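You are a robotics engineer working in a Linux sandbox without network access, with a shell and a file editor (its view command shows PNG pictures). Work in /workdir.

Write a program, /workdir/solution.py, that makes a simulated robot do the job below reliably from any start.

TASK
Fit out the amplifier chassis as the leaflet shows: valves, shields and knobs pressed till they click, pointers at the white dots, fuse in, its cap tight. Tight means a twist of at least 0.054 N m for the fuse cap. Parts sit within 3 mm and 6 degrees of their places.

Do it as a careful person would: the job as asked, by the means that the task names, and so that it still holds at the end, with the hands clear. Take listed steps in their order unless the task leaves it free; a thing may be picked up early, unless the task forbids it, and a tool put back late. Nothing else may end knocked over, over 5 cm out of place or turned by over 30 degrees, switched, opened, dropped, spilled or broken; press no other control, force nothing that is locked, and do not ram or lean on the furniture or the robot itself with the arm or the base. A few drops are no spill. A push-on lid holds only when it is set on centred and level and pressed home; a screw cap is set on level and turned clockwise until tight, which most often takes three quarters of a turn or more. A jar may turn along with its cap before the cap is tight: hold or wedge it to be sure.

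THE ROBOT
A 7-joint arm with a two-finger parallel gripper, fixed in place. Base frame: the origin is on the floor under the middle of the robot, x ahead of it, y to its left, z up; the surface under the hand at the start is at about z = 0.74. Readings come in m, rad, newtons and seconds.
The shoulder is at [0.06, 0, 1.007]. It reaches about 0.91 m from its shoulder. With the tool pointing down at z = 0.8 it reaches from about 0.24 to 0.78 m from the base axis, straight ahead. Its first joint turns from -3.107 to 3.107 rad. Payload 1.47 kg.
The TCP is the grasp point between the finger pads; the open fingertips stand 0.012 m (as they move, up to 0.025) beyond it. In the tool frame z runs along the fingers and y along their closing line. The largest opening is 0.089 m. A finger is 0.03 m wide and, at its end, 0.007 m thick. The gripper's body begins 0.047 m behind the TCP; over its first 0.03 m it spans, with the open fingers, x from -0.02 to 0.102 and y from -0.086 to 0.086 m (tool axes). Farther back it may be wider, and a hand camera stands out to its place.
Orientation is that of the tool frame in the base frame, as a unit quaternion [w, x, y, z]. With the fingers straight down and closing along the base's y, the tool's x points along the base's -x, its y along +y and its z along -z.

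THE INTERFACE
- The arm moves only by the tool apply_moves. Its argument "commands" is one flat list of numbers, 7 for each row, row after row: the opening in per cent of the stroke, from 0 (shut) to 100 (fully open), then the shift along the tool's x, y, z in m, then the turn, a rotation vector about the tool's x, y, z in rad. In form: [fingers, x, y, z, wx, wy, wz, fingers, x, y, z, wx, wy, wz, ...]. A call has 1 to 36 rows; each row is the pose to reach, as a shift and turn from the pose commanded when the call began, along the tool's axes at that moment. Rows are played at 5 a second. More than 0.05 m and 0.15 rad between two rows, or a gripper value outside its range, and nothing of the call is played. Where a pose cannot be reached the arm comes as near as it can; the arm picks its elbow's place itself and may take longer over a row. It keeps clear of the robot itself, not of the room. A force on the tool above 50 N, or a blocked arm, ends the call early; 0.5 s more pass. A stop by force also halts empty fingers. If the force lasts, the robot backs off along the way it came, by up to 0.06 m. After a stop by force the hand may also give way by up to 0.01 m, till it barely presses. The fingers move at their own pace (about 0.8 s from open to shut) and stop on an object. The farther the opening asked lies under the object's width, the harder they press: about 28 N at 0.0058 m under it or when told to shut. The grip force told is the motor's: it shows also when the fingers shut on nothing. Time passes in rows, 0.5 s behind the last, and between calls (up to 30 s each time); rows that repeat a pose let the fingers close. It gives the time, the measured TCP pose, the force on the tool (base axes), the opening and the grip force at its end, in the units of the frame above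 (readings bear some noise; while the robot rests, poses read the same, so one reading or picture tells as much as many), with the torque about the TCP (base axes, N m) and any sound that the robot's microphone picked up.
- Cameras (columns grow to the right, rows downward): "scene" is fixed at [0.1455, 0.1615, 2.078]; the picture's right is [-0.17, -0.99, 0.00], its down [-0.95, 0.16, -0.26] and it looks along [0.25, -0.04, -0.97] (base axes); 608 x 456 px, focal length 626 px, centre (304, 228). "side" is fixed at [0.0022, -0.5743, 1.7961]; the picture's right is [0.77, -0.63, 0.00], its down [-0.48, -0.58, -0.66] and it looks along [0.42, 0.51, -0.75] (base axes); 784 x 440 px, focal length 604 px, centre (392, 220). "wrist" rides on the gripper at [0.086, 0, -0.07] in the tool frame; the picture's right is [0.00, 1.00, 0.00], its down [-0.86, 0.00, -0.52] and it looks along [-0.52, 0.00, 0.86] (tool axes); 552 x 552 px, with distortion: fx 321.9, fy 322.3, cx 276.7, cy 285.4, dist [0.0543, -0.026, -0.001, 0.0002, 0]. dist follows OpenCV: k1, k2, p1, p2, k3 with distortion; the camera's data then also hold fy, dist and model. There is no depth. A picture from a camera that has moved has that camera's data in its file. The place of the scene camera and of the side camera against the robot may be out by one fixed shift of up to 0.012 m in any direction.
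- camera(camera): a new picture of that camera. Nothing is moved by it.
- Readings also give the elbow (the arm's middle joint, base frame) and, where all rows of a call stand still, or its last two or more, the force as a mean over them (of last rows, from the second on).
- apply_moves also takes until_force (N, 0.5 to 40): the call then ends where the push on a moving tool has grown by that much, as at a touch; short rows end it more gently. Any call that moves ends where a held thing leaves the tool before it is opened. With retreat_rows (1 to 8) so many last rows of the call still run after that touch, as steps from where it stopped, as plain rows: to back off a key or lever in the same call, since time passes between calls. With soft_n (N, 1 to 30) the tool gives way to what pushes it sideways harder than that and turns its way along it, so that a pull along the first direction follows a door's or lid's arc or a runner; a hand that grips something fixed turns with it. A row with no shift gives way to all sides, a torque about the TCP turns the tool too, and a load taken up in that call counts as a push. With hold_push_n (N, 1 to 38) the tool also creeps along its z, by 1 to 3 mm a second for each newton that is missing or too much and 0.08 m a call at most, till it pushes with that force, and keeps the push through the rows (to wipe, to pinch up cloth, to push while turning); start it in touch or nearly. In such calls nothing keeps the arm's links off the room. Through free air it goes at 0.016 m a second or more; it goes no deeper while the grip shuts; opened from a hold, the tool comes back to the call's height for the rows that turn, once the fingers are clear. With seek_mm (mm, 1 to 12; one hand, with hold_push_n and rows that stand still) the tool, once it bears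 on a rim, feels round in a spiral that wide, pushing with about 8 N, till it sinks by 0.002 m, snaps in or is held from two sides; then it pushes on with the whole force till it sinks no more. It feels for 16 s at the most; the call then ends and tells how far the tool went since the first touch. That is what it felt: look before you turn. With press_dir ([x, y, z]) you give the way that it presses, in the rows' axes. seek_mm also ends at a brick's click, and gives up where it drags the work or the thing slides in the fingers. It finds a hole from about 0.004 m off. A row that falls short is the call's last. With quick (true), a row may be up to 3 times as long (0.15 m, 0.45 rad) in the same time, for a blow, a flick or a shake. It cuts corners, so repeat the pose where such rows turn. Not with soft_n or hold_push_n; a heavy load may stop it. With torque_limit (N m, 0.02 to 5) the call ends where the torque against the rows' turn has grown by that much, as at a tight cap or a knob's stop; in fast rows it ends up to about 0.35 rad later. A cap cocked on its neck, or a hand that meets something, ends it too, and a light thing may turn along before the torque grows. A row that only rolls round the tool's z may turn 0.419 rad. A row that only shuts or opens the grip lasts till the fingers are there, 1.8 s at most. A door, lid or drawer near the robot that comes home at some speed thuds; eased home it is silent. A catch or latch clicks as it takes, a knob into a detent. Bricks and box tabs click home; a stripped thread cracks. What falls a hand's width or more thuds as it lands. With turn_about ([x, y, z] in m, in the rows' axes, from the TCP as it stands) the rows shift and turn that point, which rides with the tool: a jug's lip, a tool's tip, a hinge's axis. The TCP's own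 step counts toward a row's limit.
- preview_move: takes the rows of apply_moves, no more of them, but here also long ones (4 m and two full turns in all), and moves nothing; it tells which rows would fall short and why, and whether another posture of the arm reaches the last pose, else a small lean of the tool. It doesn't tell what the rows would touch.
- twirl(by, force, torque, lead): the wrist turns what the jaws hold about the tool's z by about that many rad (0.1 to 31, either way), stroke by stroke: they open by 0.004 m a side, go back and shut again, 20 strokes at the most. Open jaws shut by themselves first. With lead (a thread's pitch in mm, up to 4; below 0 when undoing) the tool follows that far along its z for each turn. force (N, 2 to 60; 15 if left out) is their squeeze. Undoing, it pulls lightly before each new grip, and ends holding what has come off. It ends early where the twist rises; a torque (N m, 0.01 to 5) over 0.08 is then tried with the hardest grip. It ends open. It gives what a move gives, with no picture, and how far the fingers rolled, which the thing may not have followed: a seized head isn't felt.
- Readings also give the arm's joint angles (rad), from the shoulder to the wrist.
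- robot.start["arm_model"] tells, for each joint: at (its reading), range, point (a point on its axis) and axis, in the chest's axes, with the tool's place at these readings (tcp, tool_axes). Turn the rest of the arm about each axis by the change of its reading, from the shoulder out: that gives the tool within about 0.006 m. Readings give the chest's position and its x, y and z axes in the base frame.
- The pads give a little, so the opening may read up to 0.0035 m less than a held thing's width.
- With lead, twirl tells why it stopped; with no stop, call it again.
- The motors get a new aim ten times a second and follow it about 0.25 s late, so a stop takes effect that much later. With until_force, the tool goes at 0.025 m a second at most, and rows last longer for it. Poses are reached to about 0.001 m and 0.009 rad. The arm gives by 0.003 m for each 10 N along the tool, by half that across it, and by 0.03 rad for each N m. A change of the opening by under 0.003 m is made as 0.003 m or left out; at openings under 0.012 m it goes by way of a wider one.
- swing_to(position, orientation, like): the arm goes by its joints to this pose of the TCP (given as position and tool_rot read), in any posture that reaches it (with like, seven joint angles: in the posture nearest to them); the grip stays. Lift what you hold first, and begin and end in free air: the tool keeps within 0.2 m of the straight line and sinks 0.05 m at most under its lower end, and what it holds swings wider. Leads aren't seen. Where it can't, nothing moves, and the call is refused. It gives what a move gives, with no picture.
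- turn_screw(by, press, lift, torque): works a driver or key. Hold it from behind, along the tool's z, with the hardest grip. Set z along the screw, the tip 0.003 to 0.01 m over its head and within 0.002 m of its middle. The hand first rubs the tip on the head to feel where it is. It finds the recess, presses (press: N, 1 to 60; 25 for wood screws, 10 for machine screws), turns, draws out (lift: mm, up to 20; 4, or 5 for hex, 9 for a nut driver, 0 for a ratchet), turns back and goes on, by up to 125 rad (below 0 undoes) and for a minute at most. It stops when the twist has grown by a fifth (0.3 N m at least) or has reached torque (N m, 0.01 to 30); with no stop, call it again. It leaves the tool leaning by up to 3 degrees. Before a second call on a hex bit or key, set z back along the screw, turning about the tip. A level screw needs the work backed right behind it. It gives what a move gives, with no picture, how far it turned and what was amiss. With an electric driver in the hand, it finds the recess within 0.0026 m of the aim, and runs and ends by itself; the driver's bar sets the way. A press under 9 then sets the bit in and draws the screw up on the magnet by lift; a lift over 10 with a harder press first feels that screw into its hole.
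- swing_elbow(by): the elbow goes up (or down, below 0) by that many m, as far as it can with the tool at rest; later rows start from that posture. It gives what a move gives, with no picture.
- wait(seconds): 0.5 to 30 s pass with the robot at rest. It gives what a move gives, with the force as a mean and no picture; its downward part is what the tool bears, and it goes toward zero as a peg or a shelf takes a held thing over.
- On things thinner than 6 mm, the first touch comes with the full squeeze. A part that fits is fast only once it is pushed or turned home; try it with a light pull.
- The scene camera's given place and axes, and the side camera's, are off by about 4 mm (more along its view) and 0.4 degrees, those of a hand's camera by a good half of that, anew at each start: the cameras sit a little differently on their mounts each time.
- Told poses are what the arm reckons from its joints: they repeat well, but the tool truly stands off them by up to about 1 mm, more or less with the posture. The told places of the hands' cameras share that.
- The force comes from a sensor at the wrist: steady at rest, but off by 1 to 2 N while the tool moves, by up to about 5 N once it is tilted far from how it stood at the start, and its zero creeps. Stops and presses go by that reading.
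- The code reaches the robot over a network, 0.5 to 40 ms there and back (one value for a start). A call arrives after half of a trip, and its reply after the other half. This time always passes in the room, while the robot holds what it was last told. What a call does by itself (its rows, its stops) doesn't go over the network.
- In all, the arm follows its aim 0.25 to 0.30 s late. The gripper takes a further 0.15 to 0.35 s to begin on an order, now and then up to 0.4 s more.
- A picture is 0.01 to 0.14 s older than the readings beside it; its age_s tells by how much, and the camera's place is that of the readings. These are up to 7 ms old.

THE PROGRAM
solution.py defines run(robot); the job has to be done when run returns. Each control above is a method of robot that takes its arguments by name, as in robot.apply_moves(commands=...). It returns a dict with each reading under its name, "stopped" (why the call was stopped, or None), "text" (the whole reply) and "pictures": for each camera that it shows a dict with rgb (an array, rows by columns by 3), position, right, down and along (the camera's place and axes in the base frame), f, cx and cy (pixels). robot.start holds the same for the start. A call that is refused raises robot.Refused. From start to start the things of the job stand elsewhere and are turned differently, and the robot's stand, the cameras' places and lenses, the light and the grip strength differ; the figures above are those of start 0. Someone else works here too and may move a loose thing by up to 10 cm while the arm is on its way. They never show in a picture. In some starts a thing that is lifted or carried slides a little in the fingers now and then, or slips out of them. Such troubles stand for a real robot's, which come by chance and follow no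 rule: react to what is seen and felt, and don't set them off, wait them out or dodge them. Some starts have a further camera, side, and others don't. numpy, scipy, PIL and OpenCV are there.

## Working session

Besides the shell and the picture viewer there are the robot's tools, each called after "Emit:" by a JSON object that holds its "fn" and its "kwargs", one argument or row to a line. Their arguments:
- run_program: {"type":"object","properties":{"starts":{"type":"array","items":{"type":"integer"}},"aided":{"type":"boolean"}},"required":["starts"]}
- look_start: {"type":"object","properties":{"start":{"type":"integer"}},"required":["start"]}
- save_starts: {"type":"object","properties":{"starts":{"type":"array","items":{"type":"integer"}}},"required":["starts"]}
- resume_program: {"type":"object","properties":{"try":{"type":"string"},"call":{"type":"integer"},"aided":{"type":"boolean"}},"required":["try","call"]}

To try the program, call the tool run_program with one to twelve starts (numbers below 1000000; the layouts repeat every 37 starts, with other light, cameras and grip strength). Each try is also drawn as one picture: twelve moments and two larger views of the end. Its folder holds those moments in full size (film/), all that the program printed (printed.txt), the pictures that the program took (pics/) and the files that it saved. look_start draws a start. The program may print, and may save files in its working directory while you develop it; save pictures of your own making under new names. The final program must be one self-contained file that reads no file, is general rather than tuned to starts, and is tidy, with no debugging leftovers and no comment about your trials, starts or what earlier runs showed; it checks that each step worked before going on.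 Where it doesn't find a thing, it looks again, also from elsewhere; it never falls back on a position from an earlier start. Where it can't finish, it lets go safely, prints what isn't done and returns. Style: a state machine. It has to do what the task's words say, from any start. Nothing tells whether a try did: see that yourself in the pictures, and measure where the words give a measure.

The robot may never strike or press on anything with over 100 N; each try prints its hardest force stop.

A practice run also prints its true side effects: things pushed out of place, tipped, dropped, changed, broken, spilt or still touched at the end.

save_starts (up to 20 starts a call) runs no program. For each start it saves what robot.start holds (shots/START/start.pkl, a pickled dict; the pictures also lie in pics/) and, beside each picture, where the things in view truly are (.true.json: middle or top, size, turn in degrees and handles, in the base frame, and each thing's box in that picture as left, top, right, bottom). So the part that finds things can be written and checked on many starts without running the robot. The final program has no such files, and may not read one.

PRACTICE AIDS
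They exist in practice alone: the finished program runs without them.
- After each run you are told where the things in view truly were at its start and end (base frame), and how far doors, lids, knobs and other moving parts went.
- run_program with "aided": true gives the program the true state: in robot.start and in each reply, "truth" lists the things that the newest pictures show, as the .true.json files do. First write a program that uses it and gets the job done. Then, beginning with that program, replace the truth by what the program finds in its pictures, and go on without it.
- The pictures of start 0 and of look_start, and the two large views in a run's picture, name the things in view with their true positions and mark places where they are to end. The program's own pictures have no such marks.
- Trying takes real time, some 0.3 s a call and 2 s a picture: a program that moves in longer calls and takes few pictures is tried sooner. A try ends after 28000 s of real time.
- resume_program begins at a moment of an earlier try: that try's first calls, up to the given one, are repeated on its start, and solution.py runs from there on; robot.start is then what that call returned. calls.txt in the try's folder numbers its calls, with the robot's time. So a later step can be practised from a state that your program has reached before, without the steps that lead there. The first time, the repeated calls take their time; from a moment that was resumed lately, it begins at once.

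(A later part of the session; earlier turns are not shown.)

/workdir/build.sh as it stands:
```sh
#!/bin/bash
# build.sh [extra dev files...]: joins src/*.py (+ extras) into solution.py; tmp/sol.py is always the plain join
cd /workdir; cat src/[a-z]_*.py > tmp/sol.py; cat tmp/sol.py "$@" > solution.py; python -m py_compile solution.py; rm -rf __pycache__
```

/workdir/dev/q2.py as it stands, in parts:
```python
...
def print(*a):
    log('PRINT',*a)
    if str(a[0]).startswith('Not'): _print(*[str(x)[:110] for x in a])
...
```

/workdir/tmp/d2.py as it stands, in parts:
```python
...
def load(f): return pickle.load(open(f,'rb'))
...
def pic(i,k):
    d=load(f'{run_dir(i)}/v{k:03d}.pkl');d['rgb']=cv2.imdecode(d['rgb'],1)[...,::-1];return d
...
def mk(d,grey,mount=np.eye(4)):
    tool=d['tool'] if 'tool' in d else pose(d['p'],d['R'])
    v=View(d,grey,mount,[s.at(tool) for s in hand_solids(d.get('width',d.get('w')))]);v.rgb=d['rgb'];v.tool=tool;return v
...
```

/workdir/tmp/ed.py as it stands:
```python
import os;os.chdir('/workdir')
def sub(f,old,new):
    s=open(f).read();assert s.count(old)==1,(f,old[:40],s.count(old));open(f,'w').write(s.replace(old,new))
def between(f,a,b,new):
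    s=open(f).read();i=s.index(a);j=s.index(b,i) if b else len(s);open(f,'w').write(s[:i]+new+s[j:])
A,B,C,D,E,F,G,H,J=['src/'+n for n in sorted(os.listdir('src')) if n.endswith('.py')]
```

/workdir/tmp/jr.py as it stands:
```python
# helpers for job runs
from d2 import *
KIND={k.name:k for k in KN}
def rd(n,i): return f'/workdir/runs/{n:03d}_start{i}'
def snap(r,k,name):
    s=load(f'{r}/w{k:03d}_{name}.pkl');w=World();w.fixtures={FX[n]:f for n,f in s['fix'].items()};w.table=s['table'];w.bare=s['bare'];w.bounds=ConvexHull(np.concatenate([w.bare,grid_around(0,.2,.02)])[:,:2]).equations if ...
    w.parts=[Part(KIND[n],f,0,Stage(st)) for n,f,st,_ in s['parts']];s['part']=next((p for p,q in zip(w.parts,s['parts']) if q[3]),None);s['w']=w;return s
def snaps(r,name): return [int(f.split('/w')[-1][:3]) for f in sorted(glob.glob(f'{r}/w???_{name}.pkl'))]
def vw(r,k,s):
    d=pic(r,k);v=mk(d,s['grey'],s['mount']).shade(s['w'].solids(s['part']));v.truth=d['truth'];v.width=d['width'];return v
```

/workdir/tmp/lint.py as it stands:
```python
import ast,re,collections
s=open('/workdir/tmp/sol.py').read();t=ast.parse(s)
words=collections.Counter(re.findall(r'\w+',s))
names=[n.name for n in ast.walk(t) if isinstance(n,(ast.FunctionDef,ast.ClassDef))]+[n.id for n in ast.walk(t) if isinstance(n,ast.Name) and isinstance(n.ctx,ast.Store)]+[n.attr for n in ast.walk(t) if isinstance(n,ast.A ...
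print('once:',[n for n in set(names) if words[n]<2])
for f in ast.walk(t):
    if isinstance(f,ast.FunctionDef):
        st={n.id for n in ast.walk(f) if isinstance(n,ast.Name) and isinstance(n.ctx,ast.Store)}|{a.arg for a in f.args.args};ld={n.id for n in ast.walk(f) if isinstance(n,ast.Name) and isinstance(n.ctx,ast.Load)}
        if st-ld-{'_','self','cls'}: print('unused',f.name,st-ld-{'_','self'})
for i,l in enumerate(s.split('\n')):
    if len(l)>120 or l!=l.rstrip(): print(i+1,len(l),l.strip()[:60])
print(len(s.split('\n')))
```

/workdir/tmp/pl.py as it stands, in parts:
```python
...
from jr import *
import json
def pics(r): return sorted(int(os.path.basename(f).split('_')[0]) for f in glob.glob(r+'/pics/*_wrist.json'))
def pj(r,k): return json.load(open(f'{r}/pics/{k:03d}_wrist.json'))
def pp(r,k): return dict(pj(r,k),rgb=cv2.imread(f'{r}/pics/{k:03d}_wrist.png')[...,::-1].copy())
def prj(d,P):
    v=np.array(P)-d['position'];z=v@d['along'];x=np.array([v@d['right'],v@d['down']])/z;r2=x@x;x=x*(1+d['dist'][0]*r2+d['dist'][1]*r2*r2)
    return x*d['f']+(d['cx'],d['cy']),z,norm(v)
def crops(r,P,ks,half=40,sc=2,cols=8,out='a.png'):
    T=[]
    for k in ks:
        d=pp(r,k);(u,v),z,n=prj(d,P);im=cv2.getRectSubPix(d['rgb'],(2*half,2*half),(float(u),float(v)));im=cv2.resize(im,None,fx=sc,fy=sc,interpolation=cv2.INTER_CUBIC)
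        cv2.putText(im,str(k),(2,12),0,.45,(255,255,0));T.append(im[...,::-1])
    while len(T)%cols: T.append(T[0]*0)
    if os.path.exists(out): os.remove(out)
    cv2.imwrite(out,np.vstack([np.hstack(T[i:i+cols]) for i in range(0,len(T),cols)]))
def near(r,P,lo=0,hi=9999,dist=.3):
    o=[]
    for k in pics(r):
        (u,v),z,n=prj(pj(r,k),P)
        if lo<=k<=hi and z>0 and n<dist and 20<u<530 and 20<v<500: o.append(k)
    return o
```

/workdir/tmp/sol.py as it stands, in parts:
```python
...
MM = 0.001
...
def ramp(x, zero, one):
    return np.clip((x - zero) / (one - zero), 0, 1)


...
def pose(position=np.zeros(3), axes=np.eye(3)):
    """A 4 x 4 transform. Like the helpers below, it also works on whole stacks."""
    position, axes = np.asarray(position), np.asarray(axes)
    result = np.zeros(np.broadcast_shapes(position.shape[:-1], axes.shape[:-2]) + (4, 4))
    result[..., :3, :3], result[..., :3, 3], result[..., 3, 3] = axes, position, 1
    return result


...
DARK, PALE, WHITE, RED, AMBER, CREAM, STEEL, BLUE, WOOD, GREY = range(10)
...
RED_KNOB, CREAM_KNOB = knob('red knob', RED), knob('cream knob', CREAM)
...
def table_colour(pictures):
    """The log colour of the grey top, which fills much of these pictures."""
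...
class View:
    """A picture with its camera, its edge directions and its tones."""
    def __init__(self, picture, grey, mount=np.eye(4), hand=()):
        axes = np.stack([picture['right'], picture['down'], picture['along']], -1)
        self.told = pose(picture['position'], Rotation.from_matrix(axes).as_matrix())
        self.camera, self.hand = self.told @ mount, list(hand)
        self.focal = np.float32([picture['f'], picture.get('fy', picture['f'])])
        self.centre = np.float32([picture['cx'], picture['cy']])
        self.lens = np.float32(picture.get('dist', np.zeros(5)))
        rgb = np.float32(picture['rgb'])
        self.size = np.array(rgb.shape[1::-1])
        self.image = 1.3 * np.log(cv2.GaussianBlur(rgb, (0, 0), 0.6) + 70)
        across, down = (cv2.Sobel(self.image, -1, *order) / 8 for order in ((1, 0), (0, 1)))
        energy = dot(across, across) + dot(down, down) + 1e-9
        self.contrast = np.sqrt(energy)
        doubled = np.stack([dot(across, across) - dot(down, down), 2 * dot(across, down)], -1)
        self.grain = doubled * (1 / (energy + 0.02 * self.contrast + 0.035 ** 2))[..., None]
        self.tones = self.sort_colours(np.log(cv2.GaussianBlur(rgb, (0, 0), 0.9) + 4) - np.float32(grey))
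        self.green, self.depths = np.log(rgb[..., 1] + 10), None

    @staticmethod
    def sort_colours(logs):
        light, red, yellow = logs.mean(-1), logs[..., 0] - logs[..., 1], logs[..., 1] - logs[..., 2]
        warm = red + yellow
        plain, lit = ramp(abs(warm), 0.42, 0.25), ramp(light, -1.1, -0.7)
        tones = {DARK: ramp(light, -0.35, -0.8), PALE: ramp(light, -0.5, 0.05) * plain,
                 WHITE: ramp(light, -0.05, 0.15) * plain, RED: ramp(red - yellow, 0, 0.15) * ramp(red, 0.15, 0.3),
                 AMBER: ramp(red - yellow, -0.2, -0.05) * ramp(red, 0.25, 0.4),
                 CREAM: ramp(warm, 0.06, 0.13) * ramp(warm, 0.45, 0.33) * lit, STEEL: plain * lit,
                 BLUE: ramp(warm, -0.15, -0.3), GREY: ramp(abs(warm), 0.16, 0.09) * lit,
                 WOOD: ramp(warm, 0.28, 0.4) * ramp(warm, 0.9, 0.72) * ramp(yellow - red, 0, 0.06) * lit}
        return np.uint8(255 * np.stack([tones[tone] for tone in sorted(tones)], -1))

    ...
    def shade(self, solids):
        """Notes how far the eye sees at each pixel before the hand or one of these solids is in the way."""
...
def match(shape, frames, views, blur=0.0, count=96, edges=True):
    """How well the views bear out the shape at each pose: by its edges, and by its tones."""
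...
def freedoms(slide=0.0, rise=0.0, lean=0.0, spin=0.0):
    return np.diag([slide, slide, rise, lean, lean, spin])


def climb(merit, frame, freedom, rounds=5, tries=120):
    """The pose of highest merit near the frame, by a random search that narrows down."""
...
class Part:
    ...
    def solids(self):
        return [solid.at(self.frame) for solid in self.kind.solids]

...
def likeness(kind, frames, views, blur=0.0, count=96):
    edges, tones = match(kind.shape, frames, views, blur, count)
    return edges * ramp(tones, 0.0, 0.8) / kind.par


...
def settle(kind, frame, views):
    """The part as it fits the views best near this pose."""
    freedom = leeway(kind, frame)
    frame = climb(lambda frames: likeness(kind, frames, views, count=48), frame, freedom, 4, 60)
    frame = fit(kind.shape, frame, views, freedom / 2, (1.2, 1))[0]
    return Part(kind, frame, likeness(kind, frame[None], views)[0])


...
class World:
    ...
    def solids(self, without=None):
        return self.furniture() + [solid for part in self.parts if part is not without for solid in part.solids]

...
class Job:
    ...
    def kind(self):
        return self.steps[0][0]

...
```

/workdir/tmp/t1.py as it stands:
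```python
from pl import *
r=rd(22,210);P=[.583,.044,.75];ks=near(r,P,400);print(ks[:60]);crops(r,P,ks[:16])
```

View /workdir/tmp/a.png

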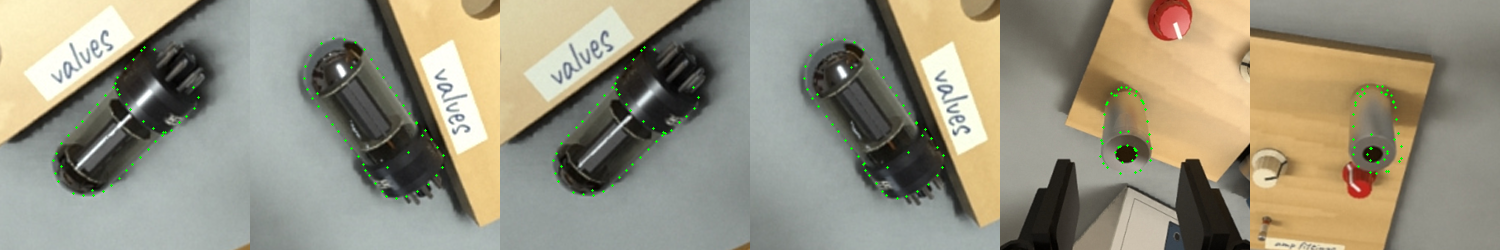

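```bash
cd /workdir/tmp && rm -f a.png && sed -i 's/^import json/import json,os/' pl.py && python t1.py; cat ../src/d_world.py; grep -n "^def knob" -A16 ../src/b_shapes.py
```

```text
[482, 489, 491, 495, 504, 511, 514, 516, 518, 522, 524, 526, 529, 532, 534, 557, 559, 561, 576, 590, 734, 855, 857, 859, 862, 864, 867, 870, 872, 875, 877, 880, 882, 898, 1071, 1193, 1195, 1197, 1200, 1202, 1204, 1207, 1209, 1212, 1214, 1217, 1219, 1235, 1402, 1523, 1525, 1527, 1530, 1532, 1534, 1537, 1539, 1542, 1544, 1547]
# ----------------------------------------------------------------------------- finding things

TABLE = 0.74  # The rough height of the table, until it has been measured.
CONVINCING = 0.58  # The likeness from which a part counts as seen.


def best_apart(frames, merits, count, gap, turn_gap):
    """The poses of highest merit that differ from one another by a gap or a turn."""
    found, merits = [], merits.copy()
    while len(found) < count and len(merits) and merits.max() > 0:
        found.append(frames[merits.argmax()])
        alike = np.einsum('nij,ij->n', frames[:, :3, :3], found[-1][:3, :3]) > 1 + 2 * np.cos(turn_gap)
        merits[alike & (norm(place_of(frames) - place_of(found[-1])) < gap)] = 0
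    return found


def grid_around(centre, radius, step):
    offsets = vec(*combinations(*[np.arange(-radius, radius, step)] * 2))
    return centre + offsets[norm(offsets) < radius]


class Stage(IntEnum):
    """How far a part has been brought."""
    LOOSE = auto()
    LAID_OUT = auto()
    STOOD_UP = auto()
    SET_IN = auto()
    PRESSED = auto()
    HOME = auto()


@dataclass(eq=False)
class Part:
    kind: Kind
    frame: np.ndarray
    merit: float = 0.0
    stage: Stage = Stage.LOOSE

    @property
    def middle(self):
        return transform(self.frame, Z * self.kind.length / 2)

    @property
    def upright(self):
        return tilt_of(self.frame) < 0.2

    @property
    def solids(self):
        return [solid.at(self.frame) for solid in self.kind.solids]

    def overlaps(self, solids):
        heights = np.linspace(0.1, 0.9, 9) * self.kind.length
        core = np.minimum(np.minimum(heights, heights[::-1]), self.kind.radius) / 3
        return any((solid.distance(transform(self.frame, vec(z=heights))) < core).any() for solid in solids)


def likeness(kind, frames, views, blur=0.0, count=96):
    edges, tones = match(kind.shape, frames, views, blur, count)
    return edges * ramp(tones, 0.0, 0.8) / kind.par


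def lying(kind, places, headings, slope=0.0):
    """Poses of a part on its side, its middle over each place and its top toward each heading."""
    return (pose(places + Z * kind.rest[1] * MM)[:, None] @ turn(Z, headings)
            @ turn(Y, np.radians(kind.rest[0]) + slope) @ shift(z=-kind.length / 2)).reshape(-1, 4, 4)


def end_for_end(kind, frame):
    return frame @ shift(z=kind.length) @ turn(X, np.pi)


def about_middle(kind, frame, freedom):
    """The same freedoms, but turning the part about its middle and not its foot."""
    return np.vstack([freedom[:3] + np.cross(axis_of(frame) * kind.length / 2, freedom[3:].T).T, freedom[3:]])


def leeway(kind, frame):
    """The ways in which the pose of a resting part may be off: upright, flat on its side, or leaning."""
    slope = abs(tilt_of(frame) - np.radians(kind.rest[0]))
    if slope > 1:
        return freedoms(0.002)
    return about_middle(kind, frame, freedoms(0.002, 0.003, 0.08, 0.1) if slope > 0.1 else freedoms(0.002, spin=0.1))


def settle(kind, frame, views):
    """The part as it fits the views best near this pose."""
    freedom = leeway(kind, frame)
    frame = climb(lambda frames: likeness(kind, frames, views, count=48), frame, freedom, 4, 60)
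    frame = fit(kind.shape, frame, views, freedom / 2, (1.2, 1))[0]
    return Part(kind, frame, likeness(kind, frame[None], views)[0])


def between_pads(kind, frame, tool, view):
    """The pose of a held part, which may have slid or swung between the pads, as far as one view tells."""
    closing, sight, none = axis_of(tool, 1), unit(Part(kind, frame).middle - view.eye), np.zeros(3)
    across, pads = np.cross(closing, sight), tool @ shift(z=0.012)
    slides, swings = combinations(np.linspace(-0.012, 0.012, 49), np.linspace(-0.6, 0.6, 41))
    frames = pose(slides[:, None] * across) @ pads @ turn(Y, swings) @ inverse(pads) @ frame
    seen = frames[np.argmax(match(kind.shape, frames, [view], 0.4 * MM)[0] - 5 * abs(slides) - 0.25 * abs(swings))]
    freedom = np.block([[3 * MM * across, none], [0.7 * MM * sight, none], [none, 0.03 * closing]]).T
    seen = fit(kind.shape, seen, [view], about_middle(kind, seen, freedom), (2, 1.2, 1))[0]
    before, after = match(kind.shape, np.array([frame, seen]), [view], 0.4 * MM)[0]
    return seen if after > before + 0.25 else frame


class World:
    """What is known of the table and all that stands on it."""

    def __init__(self):
        self.fixtures, self.table, self.bare, self.bounds = {}, TABLE, np.zeros((0, 3)), np.zeros((0, 3))
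        self.parts, self.refuted = [], []

    def furniture(self):
        return [solid.at(frame) for fixture, frame in self.fixtures.items() for solid in fixture.solids]

    def solids(self, without=None):
        return self.furniture() + [solid for part in self.parts if part is not without for solid in part.solids]

    def gap(self, fixture, places):
        """How far the places lie outside a block's or the chassis's outline, seen from above."""
        if fixture not in self.fixtures:
            return np.ones(places.shape[:-1])
        local = np.abs(transform(inverse(self.fixtures[fixture]), places))
        return (local - fixture.solids[0].half)[..., :2].max(-1)

    def ground(self, places):
        """The places moved up or down on to what would bear a thing there."""
        rise = sum((self.gap(fixture, places) < 0) * 2 * fixture.solids[0].half[2]
                   for fixture in (CHASSIS, VALVE_BLOCK, FITTINGS_BLOCK))
        return vec(places[..., 0], places[..., 1], self.table + rise)

    def find_fixture(self, fixture, views, centre, radius):
        """The likeliest pose of a piece of furniture on the table around the centre, and its merit."""
        def by_tone(frames):
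            return match(fixture, frames, views, edges=False)[1]

        def by_both(frames):
            edges, tones = match(fixture, frames, views, 0.003, 48)
            return tones + edges

        places = grid_around(centre, radius, 0.025)
        for other in {CHASSIS, VALVE_BLOCK, FITTINGS_BLOCK} - {fixture}:
            places = places[self.gap(other, places) > 0.05]
        frames = (pose(places)[:, None] @ turn(Z, round_about(30))).reshape(-1, 4, 4)
        if fixture is LEAFLET:
            frames = frames[dot(axis_of(frames, 1), place_of(frames)) > 0]
        rough = np.array([climb(by_tone, frame, freedoms(0.012, spin=0.1), 4)
                          for frame in best_apart(frames, by_tone(frames), 8, 0.05, 0.5) or frames[:1]])
        frame = climb(by_both, rough[by_tone(rough).argmax()], freedoms(0.006, spin=0.04))
        return frame, by_tone(frame[None])[0]

    def tell_blocks_apart(self, views):
        """The blocks differ in height; the valves belong in the taller one."""
        views = [view.shade([]) for view in views]

        def top(fixture):
            frame = fit(fixture, self.fixtures[fixture], views, freedoms(0.005, 0.01, 0, 0.04), (4, 3, 2, 1))[0]
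            return frame[2, 3] + 2 * fixture.solids[0].half[2]

        low, high = (self.fixtures[fixture] for fixture in sorted((FITTINGS_BLOCK, VALVE_BLOCK), key=top))
        self.fixtures.update({FITTINGS_BLOCK: low, VALVE_BLOCK: high})

    def check_furniture(self, views):
        """Raises a trouble if the views show much of a block's or the chassis's place, but not its edges there."""
        for fixture in (CHASSIS, VALVE_BLOCK, FITTINGS_BLOCK):
            frames = self.fixtures[fixture][None]
            found, shown = sum(np.ravel(view.edge_match(*fixture.marks(frames, view.eye, 96)[:2], 0.7 * MM))
                               for view in views) + np.zeros(2)
            if shown > 0.33 and found < 0.25 * shown:
                raise Rearranged(f'the {fixture.name} is not where it was')

    def seat(self, name, height=0.0):
        """The frame so many millimetres over the plate at a seat."""
        return self.fixtures[CHASSIS] @ pose(SEATS[name] + Z * height * MM)

    def move_chassis(self, frame):
        change, self.fixtures[CHASSIS] = frame @ inverse(self.fixtures.get(CHASSIS, frame)), frame
        for part in self.parts:
            if part.stage >= Stage.SET_IN:
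                part.frame = change @ part.frame

    def holes(self, kind):
        """Poses of this kind of part when it stands in a hole of its block."""
        if kind is FUSE and FITTINGS_BLOCK in self.fixtures:
            return self.fixtures[FITTINGS_BLOCK] @ pose(vec((-35, 35), (-62, 62), 5) * MM)
        if kind in VALVES and VALVE_BLOCK in self.fixtures:
            places = lattice((-35, 35), (-65, 0, 65), 22 - kind.bulk[0][1])
            return self.fixtures[VALVE_BLOCK] @ pose(places * MM)
        return np.zeros((0, 4, 4))

    def map_table(self, views):
        """Notes the places, a centimetre apart, where the views show the bare top of this table."""
        places = place_of(self.fixtures[CHASSIS]) + vec(*np.meshgrid(*[np.arange(-0.7, 0.7, 0.01)] * 2))
        grey, seen = np.sum([view.tone_match(places, GREY) for view in views], 0)
        covered = self.ground(places)[..., 2] > self.table + MM
        patches = cv2.connectedComponents(np.uint8((grey > 0.6 * seen) | covered))[1]
        self.bare = places[np.isin(patches, patches[covered]) & ~covered]
        self.bounds = ConvexHull(np.concatenate([self.bare, grid_around(0, 0.2, 0.02)])[:, :2]).equations

    def overhang(self, points):
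        """How far the points lie outside the space known to be free: over the table, and from it to the robot."""
        return np.max(points[..., :2] @ self.bounds[:, :2].T + self.bounds[:, 2], -1, initial=-1)

    def busy_places(self, places, views):
        """Those of the places where the views agree that something may lie or stand."""
        seen, busy = np.zeros((2, 2, len(places)))
        for view in views:
            _, cells, shown = view.find(places + vec(z=[[0.008], [SHIELD.length]]))
            lively = cv2.dilate(cv2.blur(view.contrast, (3, 3)), np.ones((13, 13))) > 0.05
            seen += shown
            busy += shown & (lively[cells] | (view.tones[cells + (DARK,)] > 200))
        return places[(busy > np.array([[0.7], [0.9]]) * seen).any(0)]

    def candidates(self, kind, places, views):
        """The likeliest poses of a kind of part at these places, however it may rest."""
        edge = np.minimum(self.gap(VALVE_BLOCK, places), self.gap(FITTINGS_BLOCK, places))
        propped = places[(edge > 0) & (edge < kind.length / 2) | (self.gap(CHASSIS, places) < 0)]
        frames = [lying(kind, places, round_about(32 if kind.length > 0.03 else 16))]
        if kind.length > 0.03:
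            frames += [lying(kind, propped + Z * min(kind.length / 6, 0.009), round_about(24), slope)
                       for slope in (-0.33, 0.33)]
        frames = np.concatenate(frames)
        frames = frames[np.argsort(-match(kind.shape, frames, views, count=12, edges=False)[1])]
        frames = frames[:len(frames) // (2 if kind is SHIELD else 12) + 1]
        frames = np.concatenate([frames, pose(places)] + [end_for_end(kind, pose(places))] * kind.stands)
        merits = likeness(kind, frames, views, 0.0015, 32)
        found = [settle(kind, frame, views) for frame in best_apart(frames, merits, 10, 0.012, 0.8)]
        found = [part for part in found if not part.overlaps(self.furniture())
                 and (kind is not FUSE or not part.upright or part.merit > 1.4 * CONVINCING)]
        return found + [settle(kind, frame, views) for frame in self.holes(kind)] + self.fallen_in(kind, views)

    def fallen_in(self, kind, views):
        """The part as it would be if it had slipped into the seat that is to be filled next."""
        due, seat = LEAFLET_STEPS[sum(part.stage is Stage.HOME for part in self.parts)]
        if kind is not due:
            return []
        frames = self.seat(seat) @ shift(z=np.arange(DESCENTS[kind].home, DESCENTS[kind].clear, 1.5) * MM)
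        return [replace(settle(kind, frames[likeness(kind, frames, views, MM).argmax()], views), stage=Stage.SET_IN)]

    def missing(self):
        """The kinds of part of which fewer are known than the leaflet calls for."""
        needed = collections.Counter(kind for kind, _ in LEAFLET_STEPS)
        return list(needed - collections.Counter(part.kind for part in self.parts))

    def take_in(self, kinds, places, views):
        """Adds the missing parts of these kinds that the views show at these places."""
        places = self.busy_places(places, views)
        for solid in self.solids():
            places = places[solid.distance(places + Z * 0.008) > 0.003]
        found = [part for kind in self.missing() if kind in kinds and len(places)
                 for part in self.candidates(kind, places, views) if part.merit > CONVINCING]
        for part in sorted(found, key=lambda part: -(part.merit + 0.15 * part.upright) * part.kind.length ** 0.15):
            crowded = part.stage is Stage.LOOSE and any(part.overlaps(other.solids) for other in self.parts)
            refuted = any(norm(part.middle - ghost.middle) < 3 * MM for ghost in self.refuted)
            if part.kind in self.missing() and not crowded and not refuted:
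                self.parts.append(part)


169:def knob(name, tone):
170-    shape = Lathe([(8, 0), (8, 3), (0, 3), (0, 13.2), (2.3, 13.2), (5, 10.1), (20, 9.1), (20, 0)],
171-                  [(20, 9.1, 0.7), (0, 13.2, 0.7), (0, 3, 1.5), (5, 10.2, 0.2)], [(0, 20, tone, 1)])
172-    return Kind(name, shape, [(0, 5, 12.5), (5, 20, 9.7)], (101, 11.3), par=0.6, hold=7, grips=2)
173-
174-
175-SMALL_VALVE = Kind('small valve', Lathe(
176-    [(0, 0), (0, 6), (7, 6), (7, 9.5), (9, 10.6), (45.5, 10.6), (49.5, 9.4), (52.5, 6.3), (54, 2), (56.5, 1), (57, 0)],
177-    [(10.5, 10.7, 1), (16.8, 10.7, 2), (45, 10.7, 0.3)], [(11.5, 16, PALE, 2), (21, 54, DARK, 1)], faint=7.5),
178-    [(0, 7, 6), (47, 57, 8), (7, 47, 10.5)], (90, 10.6), par=0.55, hold=26, stands=False)
179-BLACK_VALVE = Kind('black valve', Lathe(
180-    [(0, 0), (0, 9.5), (12, 9.5), (12, 16), (31, 16), (31, 14.7), (77, 14.7), (83.5, 13), (88.8, 8.4),
181-     (91, 3), (91, 0)],
182-    [(31, 16, 0.5), (78, 14.7, 0.3)], [(12, 31, DARK, 1.5), (40, 91, DARK, 1)], faint=11.5),
183-    [(0, 12, 9.5), (80, 91, 11), (12, 31, 16), (31, 80, 14.2)], (92, 15), par=0.68, hold=55, grips=2, stands=False)
184-BROWN_VALVE = Kind('brown valve', Lathe(
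185-    [(0, 0), (0, 9.5), (12, 9.5), (12, 15.8), (29.5, 15.8), (33, 15.3), (48.5, 18.3), (58.5, 18.2), (68, 11.8),
```

View /workdir/tmp/a.png

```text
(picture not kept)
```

```bash
cd /workdir/tmp && cat > t2.py <<'E'
from pl import *
r=rd(22,210);grey=table_colour([pp(r,k) for k in pics(r)[2:8]]);print(np.exp(grey))
def V(k): return View(pp(r,k),grey).shade([])
for ks in ([511,514],[516,518],[522,524,526],[855,857,859]):
    vs=[V(k) for k in ks];f=pose([.583,.044,.74]);f=climb(lambda F:likeness(CREAM_KNOB,F,vs,1.5*MM,32),f,freedoms(.003,.002),3);p=settle(CREAM_KNOB,f,vs)
    (u,v),_,_=prj(pj(r,ks[0]),p.middle+[.003,.004,.01]);print(ks,p.merit,match(CREAM_KNOB.shape,p.frame[None],vs),pp(r,ks[0])['rgb'][int(v),int(u)],pp(r,ks[0])['rgb'][int(v)-60,int(u)])
E
python t2.py; grep -n "CREAM\b" ../src/*.py | cut -c1-150; cat e10.py
```

```text
[196. 186. 173.]
[511, 514] 0.28713597861445006 (array([0.49]), array([0.28], dtype=float32)) [253 248 216] [185 180 166]
[516, 518] 0.5653130502951539 (array([0.6]), array([0.45], dtype=float32)) [255 255 221] [195 186 173]
[522, 524, 526] 0.3092909323817307 (array([0.44]), array([0.34], dtype=float32)) [252 251 209] [190 181 171]
[855, 857, 859] 0.32419647559632664 (array([0.42]), array([0.37], dtype=float32)) [254 247 209] [180 172 159]
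../src/b_shapes.py:4:DARK, PALE, WHITE, RED, AMBER, CREAM, STEEL, BLUE, WOOD, GREY = range(10)
../src/b_shapes.py:139:                    (GREY, border(86, 116, 0)), (CREAM, lattice((-25, -8, 8, 25), [-84], height))],
../src/b_shapes.py:193:RED_KNOB, CREAM_KNOB = knob('red knob', RED), knob('cream knob', CREAM)
../src/c_vision.py:50:                 CREAM: ramp(warm, 0.06, 0.13) * ramp(warm, 0.45, 0.33) * lit, STEEL: plain * lit,
# offline: replays the first inventory of job runs with the current code
from jr import *
from multiprocessing import Pool
def job(r):
    k=snaps(r,'survey')[0];s=snap(r,k,'survey');w=s['w'];old=w.parts;w.parts=[];s['part']=None;t0=time.time()
    if len(old)<12: return r[8:]+' skip'
    V=[vw(r,j,s) for j in range(10,min(k,26)+1) if load(f'{r}/v{j:03d}.pkl')['cam']=='wrist'];T=truth2(r)
    for block,kinds,views in ((VALVE_BLOCK,VALVES,V[:6]),(FITTINGS_BLOCK,set(DESCENTS)-set(VALVES),V[-6:])):
        places=w.ground(grid_around(place_of(w.fixtures[block]),0.25,0.004))
        w.take_in(kinds,places[(w.gap(block,places)<0.12)&(w.gap(CHASSIS,places)>0)],views)
    bad=['%s %.2f'%(p.kind.name,p.merit) for p in w.parts if not any(t['name']==KN[p.kind] and norm(p.middle-t['centre'])<.006 for t in T)]
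    return '%s n%d min %.2f %s %s %.0fs'%(r[8:],len(w.parts),min(p.merit for p in w.parts),bad,[k.name for k in w.missing()],time.time()-t0)
if __name__=='__main__':
    for o in Pool(2).imap(job,sorted(glob.glob('../runs/%s_start*'%sys.argv[1]))): print(o,flush=True)
```

```bash
cd /workdir/tmp && cat > p1.py <<'E'
from ed import *
sub(C,"self.sort_colours(np.log(cv2.GaussianBlur(rgb, (0, 0), 0.9) + 4) - np.float32(grey))","self.sort_colours(cv2.GaussianBlur(rgb, (0, 0), 0.9), np.float32(grey))")
sub(C,"""    def sort_colours(logs):
""","""    def sort_colours(rgb, grey):
        \"\"\"How well each pixel fits each tone, judged against the table's grey. Overexposed cream looks white.\"\"\"
        logs, glare = np.log(rgb + 4) - grey, ramp(rgb.max(-1), 235, 248)
""")
sub(C,"""                 CREAM: ramp(warm, 0.06, 0.13) * ramp(warm, 0.45, 0.33) * lit, STEEL: plain * lit,
                 BLUE:""","""                 CREAM: np.maximum(ramp(warm, 0.06, 0.13), glare * plain) * ramp(warm, 0.45, 0.33) * lit,
                 STEEL: plain * lit, BLUE:""")
E
python p1.py && cd .. && ./build.sh && python tmp/lint.py && cd tmp && python t2.py
cat > t3.py <<'E'
from pl import *
o=[]
for r in sorted(glob.glob('../runs/01[4-9]_start*')+glob.glob('../runs/02*_start*')):
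    try:
        ks=pics(r);g=np.exp(table_colour([pp(r,k) for k in ks[2:8]]))-4
    except Exception as e:
        try: g=np.exp(load(sorted(glob.glob(r+'/w???_choose.pkl'))[0])['grey'])-4
        except Exception: continue
    o.append((g.mean(),np.log(g[0]/g[2]),r[8:].replace('_start','/')))
o.sort();f=lambda L:' '.join('%s:%.0f,%.2f'%(c,a,b) for a,b,c in L);print(len(o),f(o[:6]),'...',f(o[len(o)//2:][:1]),'...',f(o[-8:]));o.sort(key=lambda x:x[1]);print(f(o[:4]),'...',f(o[-4:]))
r=rd(22,213);P=[.286,.479,.826];ks=near(r,P,100,520,.24);print(ks)
E
python t3.py
```

```text
once: ['withdraw', '__post_init__', 'choose', 'press', 'screw', 'recover', 'set_down', 'align']
1997
[196. 186. 173.]
[511, 514] 0.7846905291080475 (array([0.47]), array([0.82], dtype=float32)) [250 246 215] [185 178 165]
[516, 518] 0.9324222554763159 (array([0.56]), array([0.86], dtype=float32)) [255 255 222] [195 187 175]
[522, 524, 526] 0.7362881965107388 (array([0.44]), array([0.84], dtype=float32)) [253 254 212] [189 181 171]
[855, 857, 859] 0.722299822502666 (array([0.43]), array([0.83], dtype=float32)) [255 249 210] [182 171 158]
63 016/68:133,0.00 017/10:134,0.10 021/204:135,0.18 019/57:136,-0.03 014/21:136,0.01 020/37:136,0.11 ... 022/207:155,0.04 ... 014/26:164,0.08 022/208:167,-0.04 016/38:170,0.01 015/1:172,0.06 018/30:181,-0.06 022/210:181,0.13 019/36:182,0.16 021/200:187,-0.02
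018/29:157,-0.12 020/50:137,-0.10 015/31:159,-0.09 019/43:146,-0.08 ... 022/210:181,0.13 020/59:137,0.15 019/36:182,0.16 021/204:135,0.18
[174, 238, 331, 334, 337, 348, 351, 353, 356, 360, 362, 364, 367, 373, 383, 387, 391, 394, 399, 479]
```

```bash
cd /workdir/tmp && cat > t1.py <<'E'
from pl import *
r=rd(22,213);P=[.286,.479,.83];print([k for k in pics(r) if 238<k<420]);ks=near(r,P,240,400,.26);print(ks);crops(r,P,ks[:12],half=80,sc=1.25,cols=6)
E
python t1.py
```

```text
[331, 334, 337, 348, 351, 353, 356, 360, 362, 364, 367, 373, 381, 383, 387, 389, 391, 394, 399, 408, 415, 418]
[331, 334, 337, 348, 351, 353, 356, 360, 362, 364, 367, 373, 383, 387, 389, 391, 394, 399]
```

View /workdir/tmp/a.png

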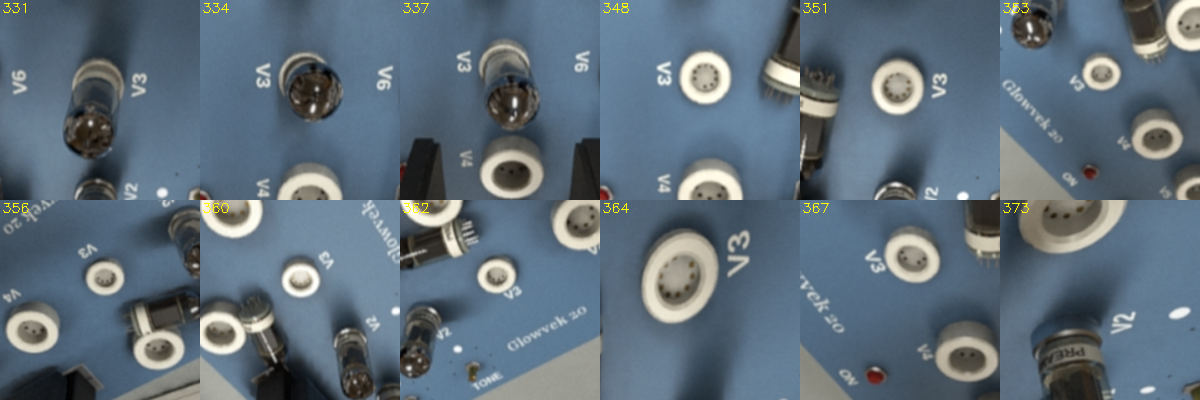

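```bash
cd /workdir/tmp && cat ../dev/q2.py | head -40; cat > e16.py <<'E'
# offline: inspect merits with the exposure scaled
from jr import *
from multiprocessing import Pool
def job(r):
    o=[]
    for k in snaps(r,'inspect'):
        s=snap(r,k,'inspect');p=s['part']
        if p is None: continue
        D=[pic(r,j) for j in (k-1,k)];row=[]
        for level in (None,120,195,210):
            gain=1 if level is None else level/np.exp(s['grey']).mean()
            V=[mk(dict(d,rgb=np.uint8(np.clip(d['rgb']*gain,0,255))),s['grey']+np.log(gain),s['mount']).shade(s['w'].solids(p)) for d in D]
            q=settle(p.kind,p.frame,V);row.append(q.merit)
        if row[0]>.46: o.append((p.kind.name,p.upright,r[8:],k,row))
    return o
if __name__=='__main__':
    O=sum(Pool(2).map(job,sorted(glob.glob('../runs/01[689]_start*'))),[])
    for key in sorted({o[:2] for o in O}):
        M=np.array([o[4] for o in O if o[:2]==key]);print(key,len(M),'min',M.min(0).round(2),'med',np.median(M,0).round(2))
E
time python e16.py
```

```text
# ---- dev: job logging
_KN={SMALL_VALVE:'small valve',BLACK_VALVE:'black output valve',BROWN_VALVE:'brown rectifier valve',SHIELD:'valve shield',RED_KNOB:'red knob',CREAM_KNOB:'cream knob',FUSE:'amplifier fuse',CAP:'fuse cap'}
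def _vs(kind,frame,ax=np.eye(4)):
    T=[t for t in TRUTH if t['name']==_KN[kind]];m=Part(kind,frame).middle
    if not T: return 'at %s t%.0f'%(m*1000,np.degrees(tilt_of(frame)))
    t=min(T,key=lambda t:norm(m-t['centre']));return 'true-est %s tilt %s/%.0f yaw %s/%.1f'%(((t['centre']-m)@ax[:3,:3]*1000).round(1),t['tilt'],np.degrees(tilt_of(frame)),t['yaw'],np.degrees(np.arctan2(frame[1,0],frame[0,0])))
_print=print
def print(*a):
    log('PRINT',*a)
    if str(a[0]).startswith('Not'): _print(*[str(x)[:110] for x in a])
def _snap(j,name):
    w=j.world
    _pk.dump(dict(fix={f.name:x for f,x in w.fixtures.items()},table=w.table,bare=w.bare,parts=[(p.kind.name,p.frame,int(p.stage),p is j.part) for p in w.parts],mount=j.eyes.mount,grey=j.eyes.grey,grip=j.grip and (j.grip.frame,j.grip.width),step=12-len(j.steps)),open('w%03d_%s.pkl'%(_N['pic'],name),'wb'))
def _wrap(name):
    f=getattr(Job,name)
    def g(self,*a):
        t=_t.process_time()
        try: r=f(self,*a)
        finally:
            if name not in('sinks','is_fast','height_of'): _snap(self,name)
        s=''
        if name in('inspect','last_look','align','set_down') and self.part: s=_vs(self.part.kind,self.part.frame)
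        if name=='inspect' and r is State.PICK: p=self.plan;s+=' -> %s lean %.0f slant %.0f w %.0f cost %.1f'%(p.goal.stage.name,np.degrees(np.pi-tilt_of(p.pick)),np.degrees(p.grip.slant),p.grip.width*1000,p.cost)
        if name=='carry': s='w %.1f g%.0f '%(self.arm.width*1000,self.arm.squeeze)+_vs(self.kind,self.arm.tool@self.grip.frame,self.arm.tool)+' plan '+_vs(self.kind,self.arm.tool@self.plan.grip.frame,self.arm.tool)[8:32]
        if name=='touch_top': s='h %.1f'%self.height_of(self.part.frame)
        if name in('sinks','is_fast','height_of'):
            if name!='height_of' or _tb.extract_stack(limit=2)[0].name=='insert': log('  '+name,r if name=='is_fast' else '%.1f'%r if name=='height_of' else '%.1f%s'%((self.arm.tool@self.grip.frame-self.world.seat(self.seat))[2,3]*1000,'S' if 'snap' in self.arm.sounds else ''))
            return r
        if name=='check_chassis':
            F=self.world.fixtures[CHASSIS];s='%s %.2f m%.2f'%(place_of(F)*1000,np.degrees(np.arctan2(F[1,0],F[0,0])),match(CHASSIS,F[None],list(a))[0][0])
        if name=='survey': s='table %.1f '%(self.world.table*1000)+' '.join('%s%.0f'%(p.kind.name[:3],p.merit*100) for p in self.world.parts)
        if name=='choose' and self.steps: s='======== %s %s'%(self.kind.name,self.seat)
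        log(name,s,'(%.0fs)'%(_t.process_time()-t));return r
    setattr(Job,name,g)
for _n in [s.name.lower() for s in State if s is not State.DONE]+['last_look','carry','check_chassis','touch_top','sinks','is_fast','height_of']: _wrap(_n)
_se=settle
def settle(kind,frame,views):
    r=_se(kind,frame,views)
    if _tb.extract_stack(limit=2)[0].name in('last_look','align'): log('  settle n%d %.2f moved %s'%(len(views),r.merit,(r.middle-Part(kind,frame).middle)*1000))
('black valve', np.False_) 22 min [0.57 0.56 0.6  0.61] med [0.89 0.86 0.91 0.91]
('black valve', np.True_) 29 min [1.04 1.   1.04 1.04] med [1.15 1.13 1.16 1.16]
('brown valve', np.True_) 21 min [1.2  1.16 1.23 1.23] med [1.47 1.42 1.51 1.52]
('cream knob', np.False_) 5 min [1.08 1.06 1.08 1.07] med [1.17 1.14 1.16 1.15]
('cream knob', np.True_) 22 min [0.93 0.56 0.93 0.89] med [0.99 0.96 0.99 0.96]
('fuse', np.True_) 21 min [1.09 1.06 1.06 0.96] med [1.26 1.25 1.25 1.22]
('fuse cap', np.False_) 9 min [0.87 0.86 0.88 0.89] med [1.07 1.06 1.08 1.08]
('fuse cap', np.True_) 21 min [0.56 0.55 0.56 0.55] med [0.75 0.73 0.77 0.77]
('red knob', np.True_) 21 min [1.12 1.1  1.12 1.13] med [1.19 1.17 1.2  1.2 ]
('shield', np.False_) 35 min [0.81 0.78 0.83 0.83] med [0.97 0.95 1.02 1.01]
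('shield', np.True_) 43 min [0.92 0.91 0.92 0.92] med [1.03 1.   1.03 1.02]
('small valve', np.False_) 55 min [0.96 0.94 0.96 0.95] med [1.17 1.14 1.19 1.19]
('small valve', np.True_) 42 min [1.12 1.1  1.15 1.15] med [1.26 1.23 1.26 1.26]
real	2m27.751s
user	4m22.097s
sys	0m3.434s
```

```bash
cd /workdir/tmp; sed -i "s/len(w.parts),min(p.merit for p in w.parts),bad/len(w.parts),min(p.merit for p in w.parts),min(w.parts,key=lambda p:p.merit).kind.name.replace(' ','_'),bad/; s/n%d min %.2f %s %s/n%d min %.2f %s %s %s/" e10.py; timeout 570 python e10.py '01[4568]' > e10.out; grep -v "n12 .* \[\] \[\]" e10.out; sort -k4 -n e10.out | cut -d' ' -f1,4,5 | head -12
```

```text
014_start1 skip
015_start16 skip
014_start1
015_start16
014_start9 0.74 black_valve
014_start20 0.76 black_valve
016_start68 0.77 small_valve
018_start23 0.77 black_valve
014_start24 0.79 black_valve
015_start27 0.80 black_valve
015_start31 0.81 small_valve
016_start5 0.81 black_valve
018_start22 0.82 black_valve
014_start13 0.85 black_valve
```

```bash
cd /workdir && ./build.sh dev/hook.py dev/q2.py
```

```text
(no output)
```

Emit:
{"fn": "run_program", "kwargs": {
  "starts": [210,213],
  "aided": true
}}

```text
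start 210: the program ran to its end; ended at 1401 s after 726 calls; force stops 1, the hardest at 50 N; side effects: none; picture: runs/023_start210/film.png
truly, at the start (base frame, m): amplifier chassis middle [0.324, 0.463, 0.796], turned -46.0 degrees; amplifier fuse middle [0.423, 0.22, 0.761], turned -48.0 degrees; small valve middle [0.158, 0.695, 0.784], turned -48.0 degrees; small valve middle [0.063, 0.704, 0.784], turned -48.0 degrees; small valve middle [0.072, 0.534, 0.75], turned -71.0 degrees; valve shield middle [0.518, 0.305, 0.787], turned -48.0 degrees; valve shield middle [0.564, 0.253, 0.787], turned -48.0 degrees; black output valve middle [0.111, 0.747, 0.795], turned -48.0 degrees; black output valve middle [-0.035, 0.564, 0.755], turned 131.0 degrees; brown rectifier valve middle [0.109, 0.652, 0.792], turned -48.0 degrees; red knob middle [0.516, 0.209, 0.766], turned 2.0 degrees; cream knob middle [0.425, 0.32, 0.751], turned -115.0 degrees; fuse cap middle [0.387, 0.08, 0.751], turned -54.0 degrees; valve block middle [0.086, 0.678, 0.751], turned -48.0 degrees
truly, at the end (base frame, m): amplifier chassis middle [0.323, 0.463, 0.796], turned -46.0 degrees; amplifier fuse middle [0.365, 0.328, 0.801], turned -167.0 degrees; small valve middle [0.277, 0.503, 0.825], turned -156.0 degrees; small valve middle [0.234, 0.547, 0.825], turned -106.0 degrees; small valve middle [0.319, 0.459, 0.825], turned 48.0 degrees; valve shield middle [0.234, 0.546, 0.827], turned 96.0 degrees; valve shield middle [0.277, 0.503, 0.827], turned 136.0 degrees; black output valve middle [0.365, 0.416, 0.842], turned 33.0 degrees; black output valve middle [0.409, 0.371, 0.842], turned -11.0 degrees; brown rectifier valve middle [0.366, 0.505, 0.839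], turned -46.0 degrees; red knob middle [0.192, 0.506, 0.807], turned -44.0 degrees; cream knob middle [0.235, 0.462, 0.807], turned -48.0 degrees; fuse cap middle [0.365, 0.328, 0.81], turned 116.0 degrees; amplifier leaflet middle [0.575, 0.571, 0.873], turned -37.0 degrees; fittings block middle [0.492, 0.235, 0.748], turned -48.0 degrees; valve block middle [0.086, 0.678, 0.751], turned -48.0 degrees
steps left 0 t 1401.4

start 213: the program ran to its end; ended at 1915 s after 1077 calls; force stops 1, the hardest at 50 N; side effects: none; picture: runs/023_start213/film.png
truly, at the start (base frame, m): amplifier chassis middle [0.289, 0.485, 0.796], turned -37.0 degrees; amplifier fuse middle [0.401, 0.267, 0.761], turned -48.0 degrees; small valve middle [0.172, 0.728, 0.751], turned 119.0 degrees; small valve middle [0.039, 0.689, 0.784], turned -45.0 degrees; small valve middle [0.082, 0.555, 0.75], turned -60.0 degrees; valve shield middle [0.495, 0.353, 0.787], turned -48.0 degrees; valve shield middle [0.542, 0.301, 0.787], turned -48.0 degrees; black output valve middle [0.085, 0.735, 0.795], turned -45.0 degrees; black output valve middle [-0.007, 0.643, 0.795], turned -45.0 degrees; brown rectifier valve middle [0.088, 0.64, 0.792], turned -45.0 degrees; red knob middle [0.494, 0.258, 0.766], turned 2.0 degrees; cream knob middle [0.447, 0.309, 0.766], turned -118.0 degrees; fuse cap middle [0.487, 0.126, 0.751], turned 179.0 degrees; valve block middle [0.063, 0.665, 0.751], turned -45.0 degrees
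truly, at the end (base frame, m): amplifier chassis middle [0.289, 0.485, 0.796], turned -37.0 degrees; small valve middle [0.286, 0.48, 0.825], turned -72.0 degrees; small valve middle [0.189, 0.555, 0.826], turned -87.0 degrees; small valve middle [0.238, 0.517, 0.826], turned 87.0 degrees; valve shield middle [0.189, 0.554, 0.827], turned 84.0 degrees; valve shield middle [0.237, 0.517, 0.827], turned 75.0 degrees; black output valve middle [0.388, 0.406, 0.842], turned -124.0 degrees; black output valve middle [0.338, 0.445, 0.842], turned -37.0 degrees; brown rectifier valve middle [0.326, 0.532, 0.839], turned -38.0 degrees; red knob middle [0.153, 0.508, 0.807], turned -35.0 degrees; cream knob middle [0.202, 0.471, 0.807], turned -38.0 degrees; fuse cap middle [0.35, 0.358, 0.81], turned -180.0 degrees; fittings block middle [0.471, 0.283, 0.748], turned -48.0 degrees; amplifier leaflet middle [0.502, 0.639, 0.873], turned -45.0 degrees; valve block middle [0.063, 0.665, 0.751], turned -45.0 degrees
steps left 0 t 1914.9
```

```bash
cd /workdir; grep -c leant runs/023_start*/moves.txt; grep -h PRINT runs/023_start210/log.txt | grep -v Done | cut -c1-140; awk '/small valve V3/{f=1} /shield V1/{f=0} f' runs/023_start213/log.txt | sed 's/ ([0-9]*s)//; s/true-est//g; s/  */ /g' | cut -c1-150 | head -120
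```

```text
runs/023_start210/moves.txt:0
runs/023_start213/moves.txt:0
[208 c105 p34] PRINT The small valve has slid in the fingers.
[238 c125 p34] PRINT press: the small valve is not in its seat
[250 c131 p36] PRINT The small valve is not where it was; looking for it.
[345 c182 p47] PRINT pick: the small valve is not where it was seen
[353 c187 p49] PRINT The small valve is not where it was; looking for it.
[917 c539 p105] choose ======== small valve V3
[927 c544 p107] furn cha 0.48/0.59 val 0.80/1.74
[927 c544 p107] seen n2 1.11 mouth 0.00
[927 c544 p107] inspect [-0.6 -0.3 1.4] tilt 90/90 yaw 119.0/118.3 -> LAID_OUT lean 10 slant 90 w 57 cost 15.8
[938 c547 p108] settle n1 1.10 moved [-0.26 -0.4 0. ]
[938 c547 p108] last_look [-0.5 -0.1 1.4] tilt 90/90 yaw 119.0/118.7
[945 c551 p108] is_fast False
[945 c551 p108] pick 
[962 c557 p109] carry w 57.8 g19 [-0.6 1.1 -0.8] tilt 90/90 yaw -20.0/-22.4 plan [-0.9 1.1 -0.7] tilt 9
[968 c561 p109] set_down [-1.1 -0.8 16.4] tilt 90/90 yaw -20.0/67.6
[976 c566 p111] furn fit 0.79/1.14
[976 c566 p111] seen n2 1.17 mouth 0.00
[976 c566 p111] inspect [-1. -0.2 1.4] tilt 90/90 yaw 158.0/68.6 -> SET_IN lean 45 slant 45 w 21 cost 5.0
[987 c570 p112] settle n1 1.33 moved [-1.16 -0.78 0. ]
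[987 c570 p112] last_look [-0.7 -0.3 1.4] tilt 90/90 yaw 158.0/68.8
[993 c574 p112] is_fast False
[993 c574 p112] pick 
[1004 c579 p113] carry w 21.7 g19 [ 0.2 0.7 -1.2] tilt 1/0 yaw -71.0/-67.4 plan [ 0.4 0.7 -1.5] tilt 1
[1004 c579 p113] furn cha 0.65/0.51 val 0.69/0.32
[1004 c579 p113] check_chassis [289.33 485.21 738.28] -37.49 m0.45
[1007 c581 p113] height_of 8.6
[1012 c586 p113] sinks 5.4
[1015 c588 p113] insert 
[1025 c595 p113] touch_top h 7.7
[1034 c604 p113] PRINT Done: the small valve at V3.
[1034 c604 p113] press 
```

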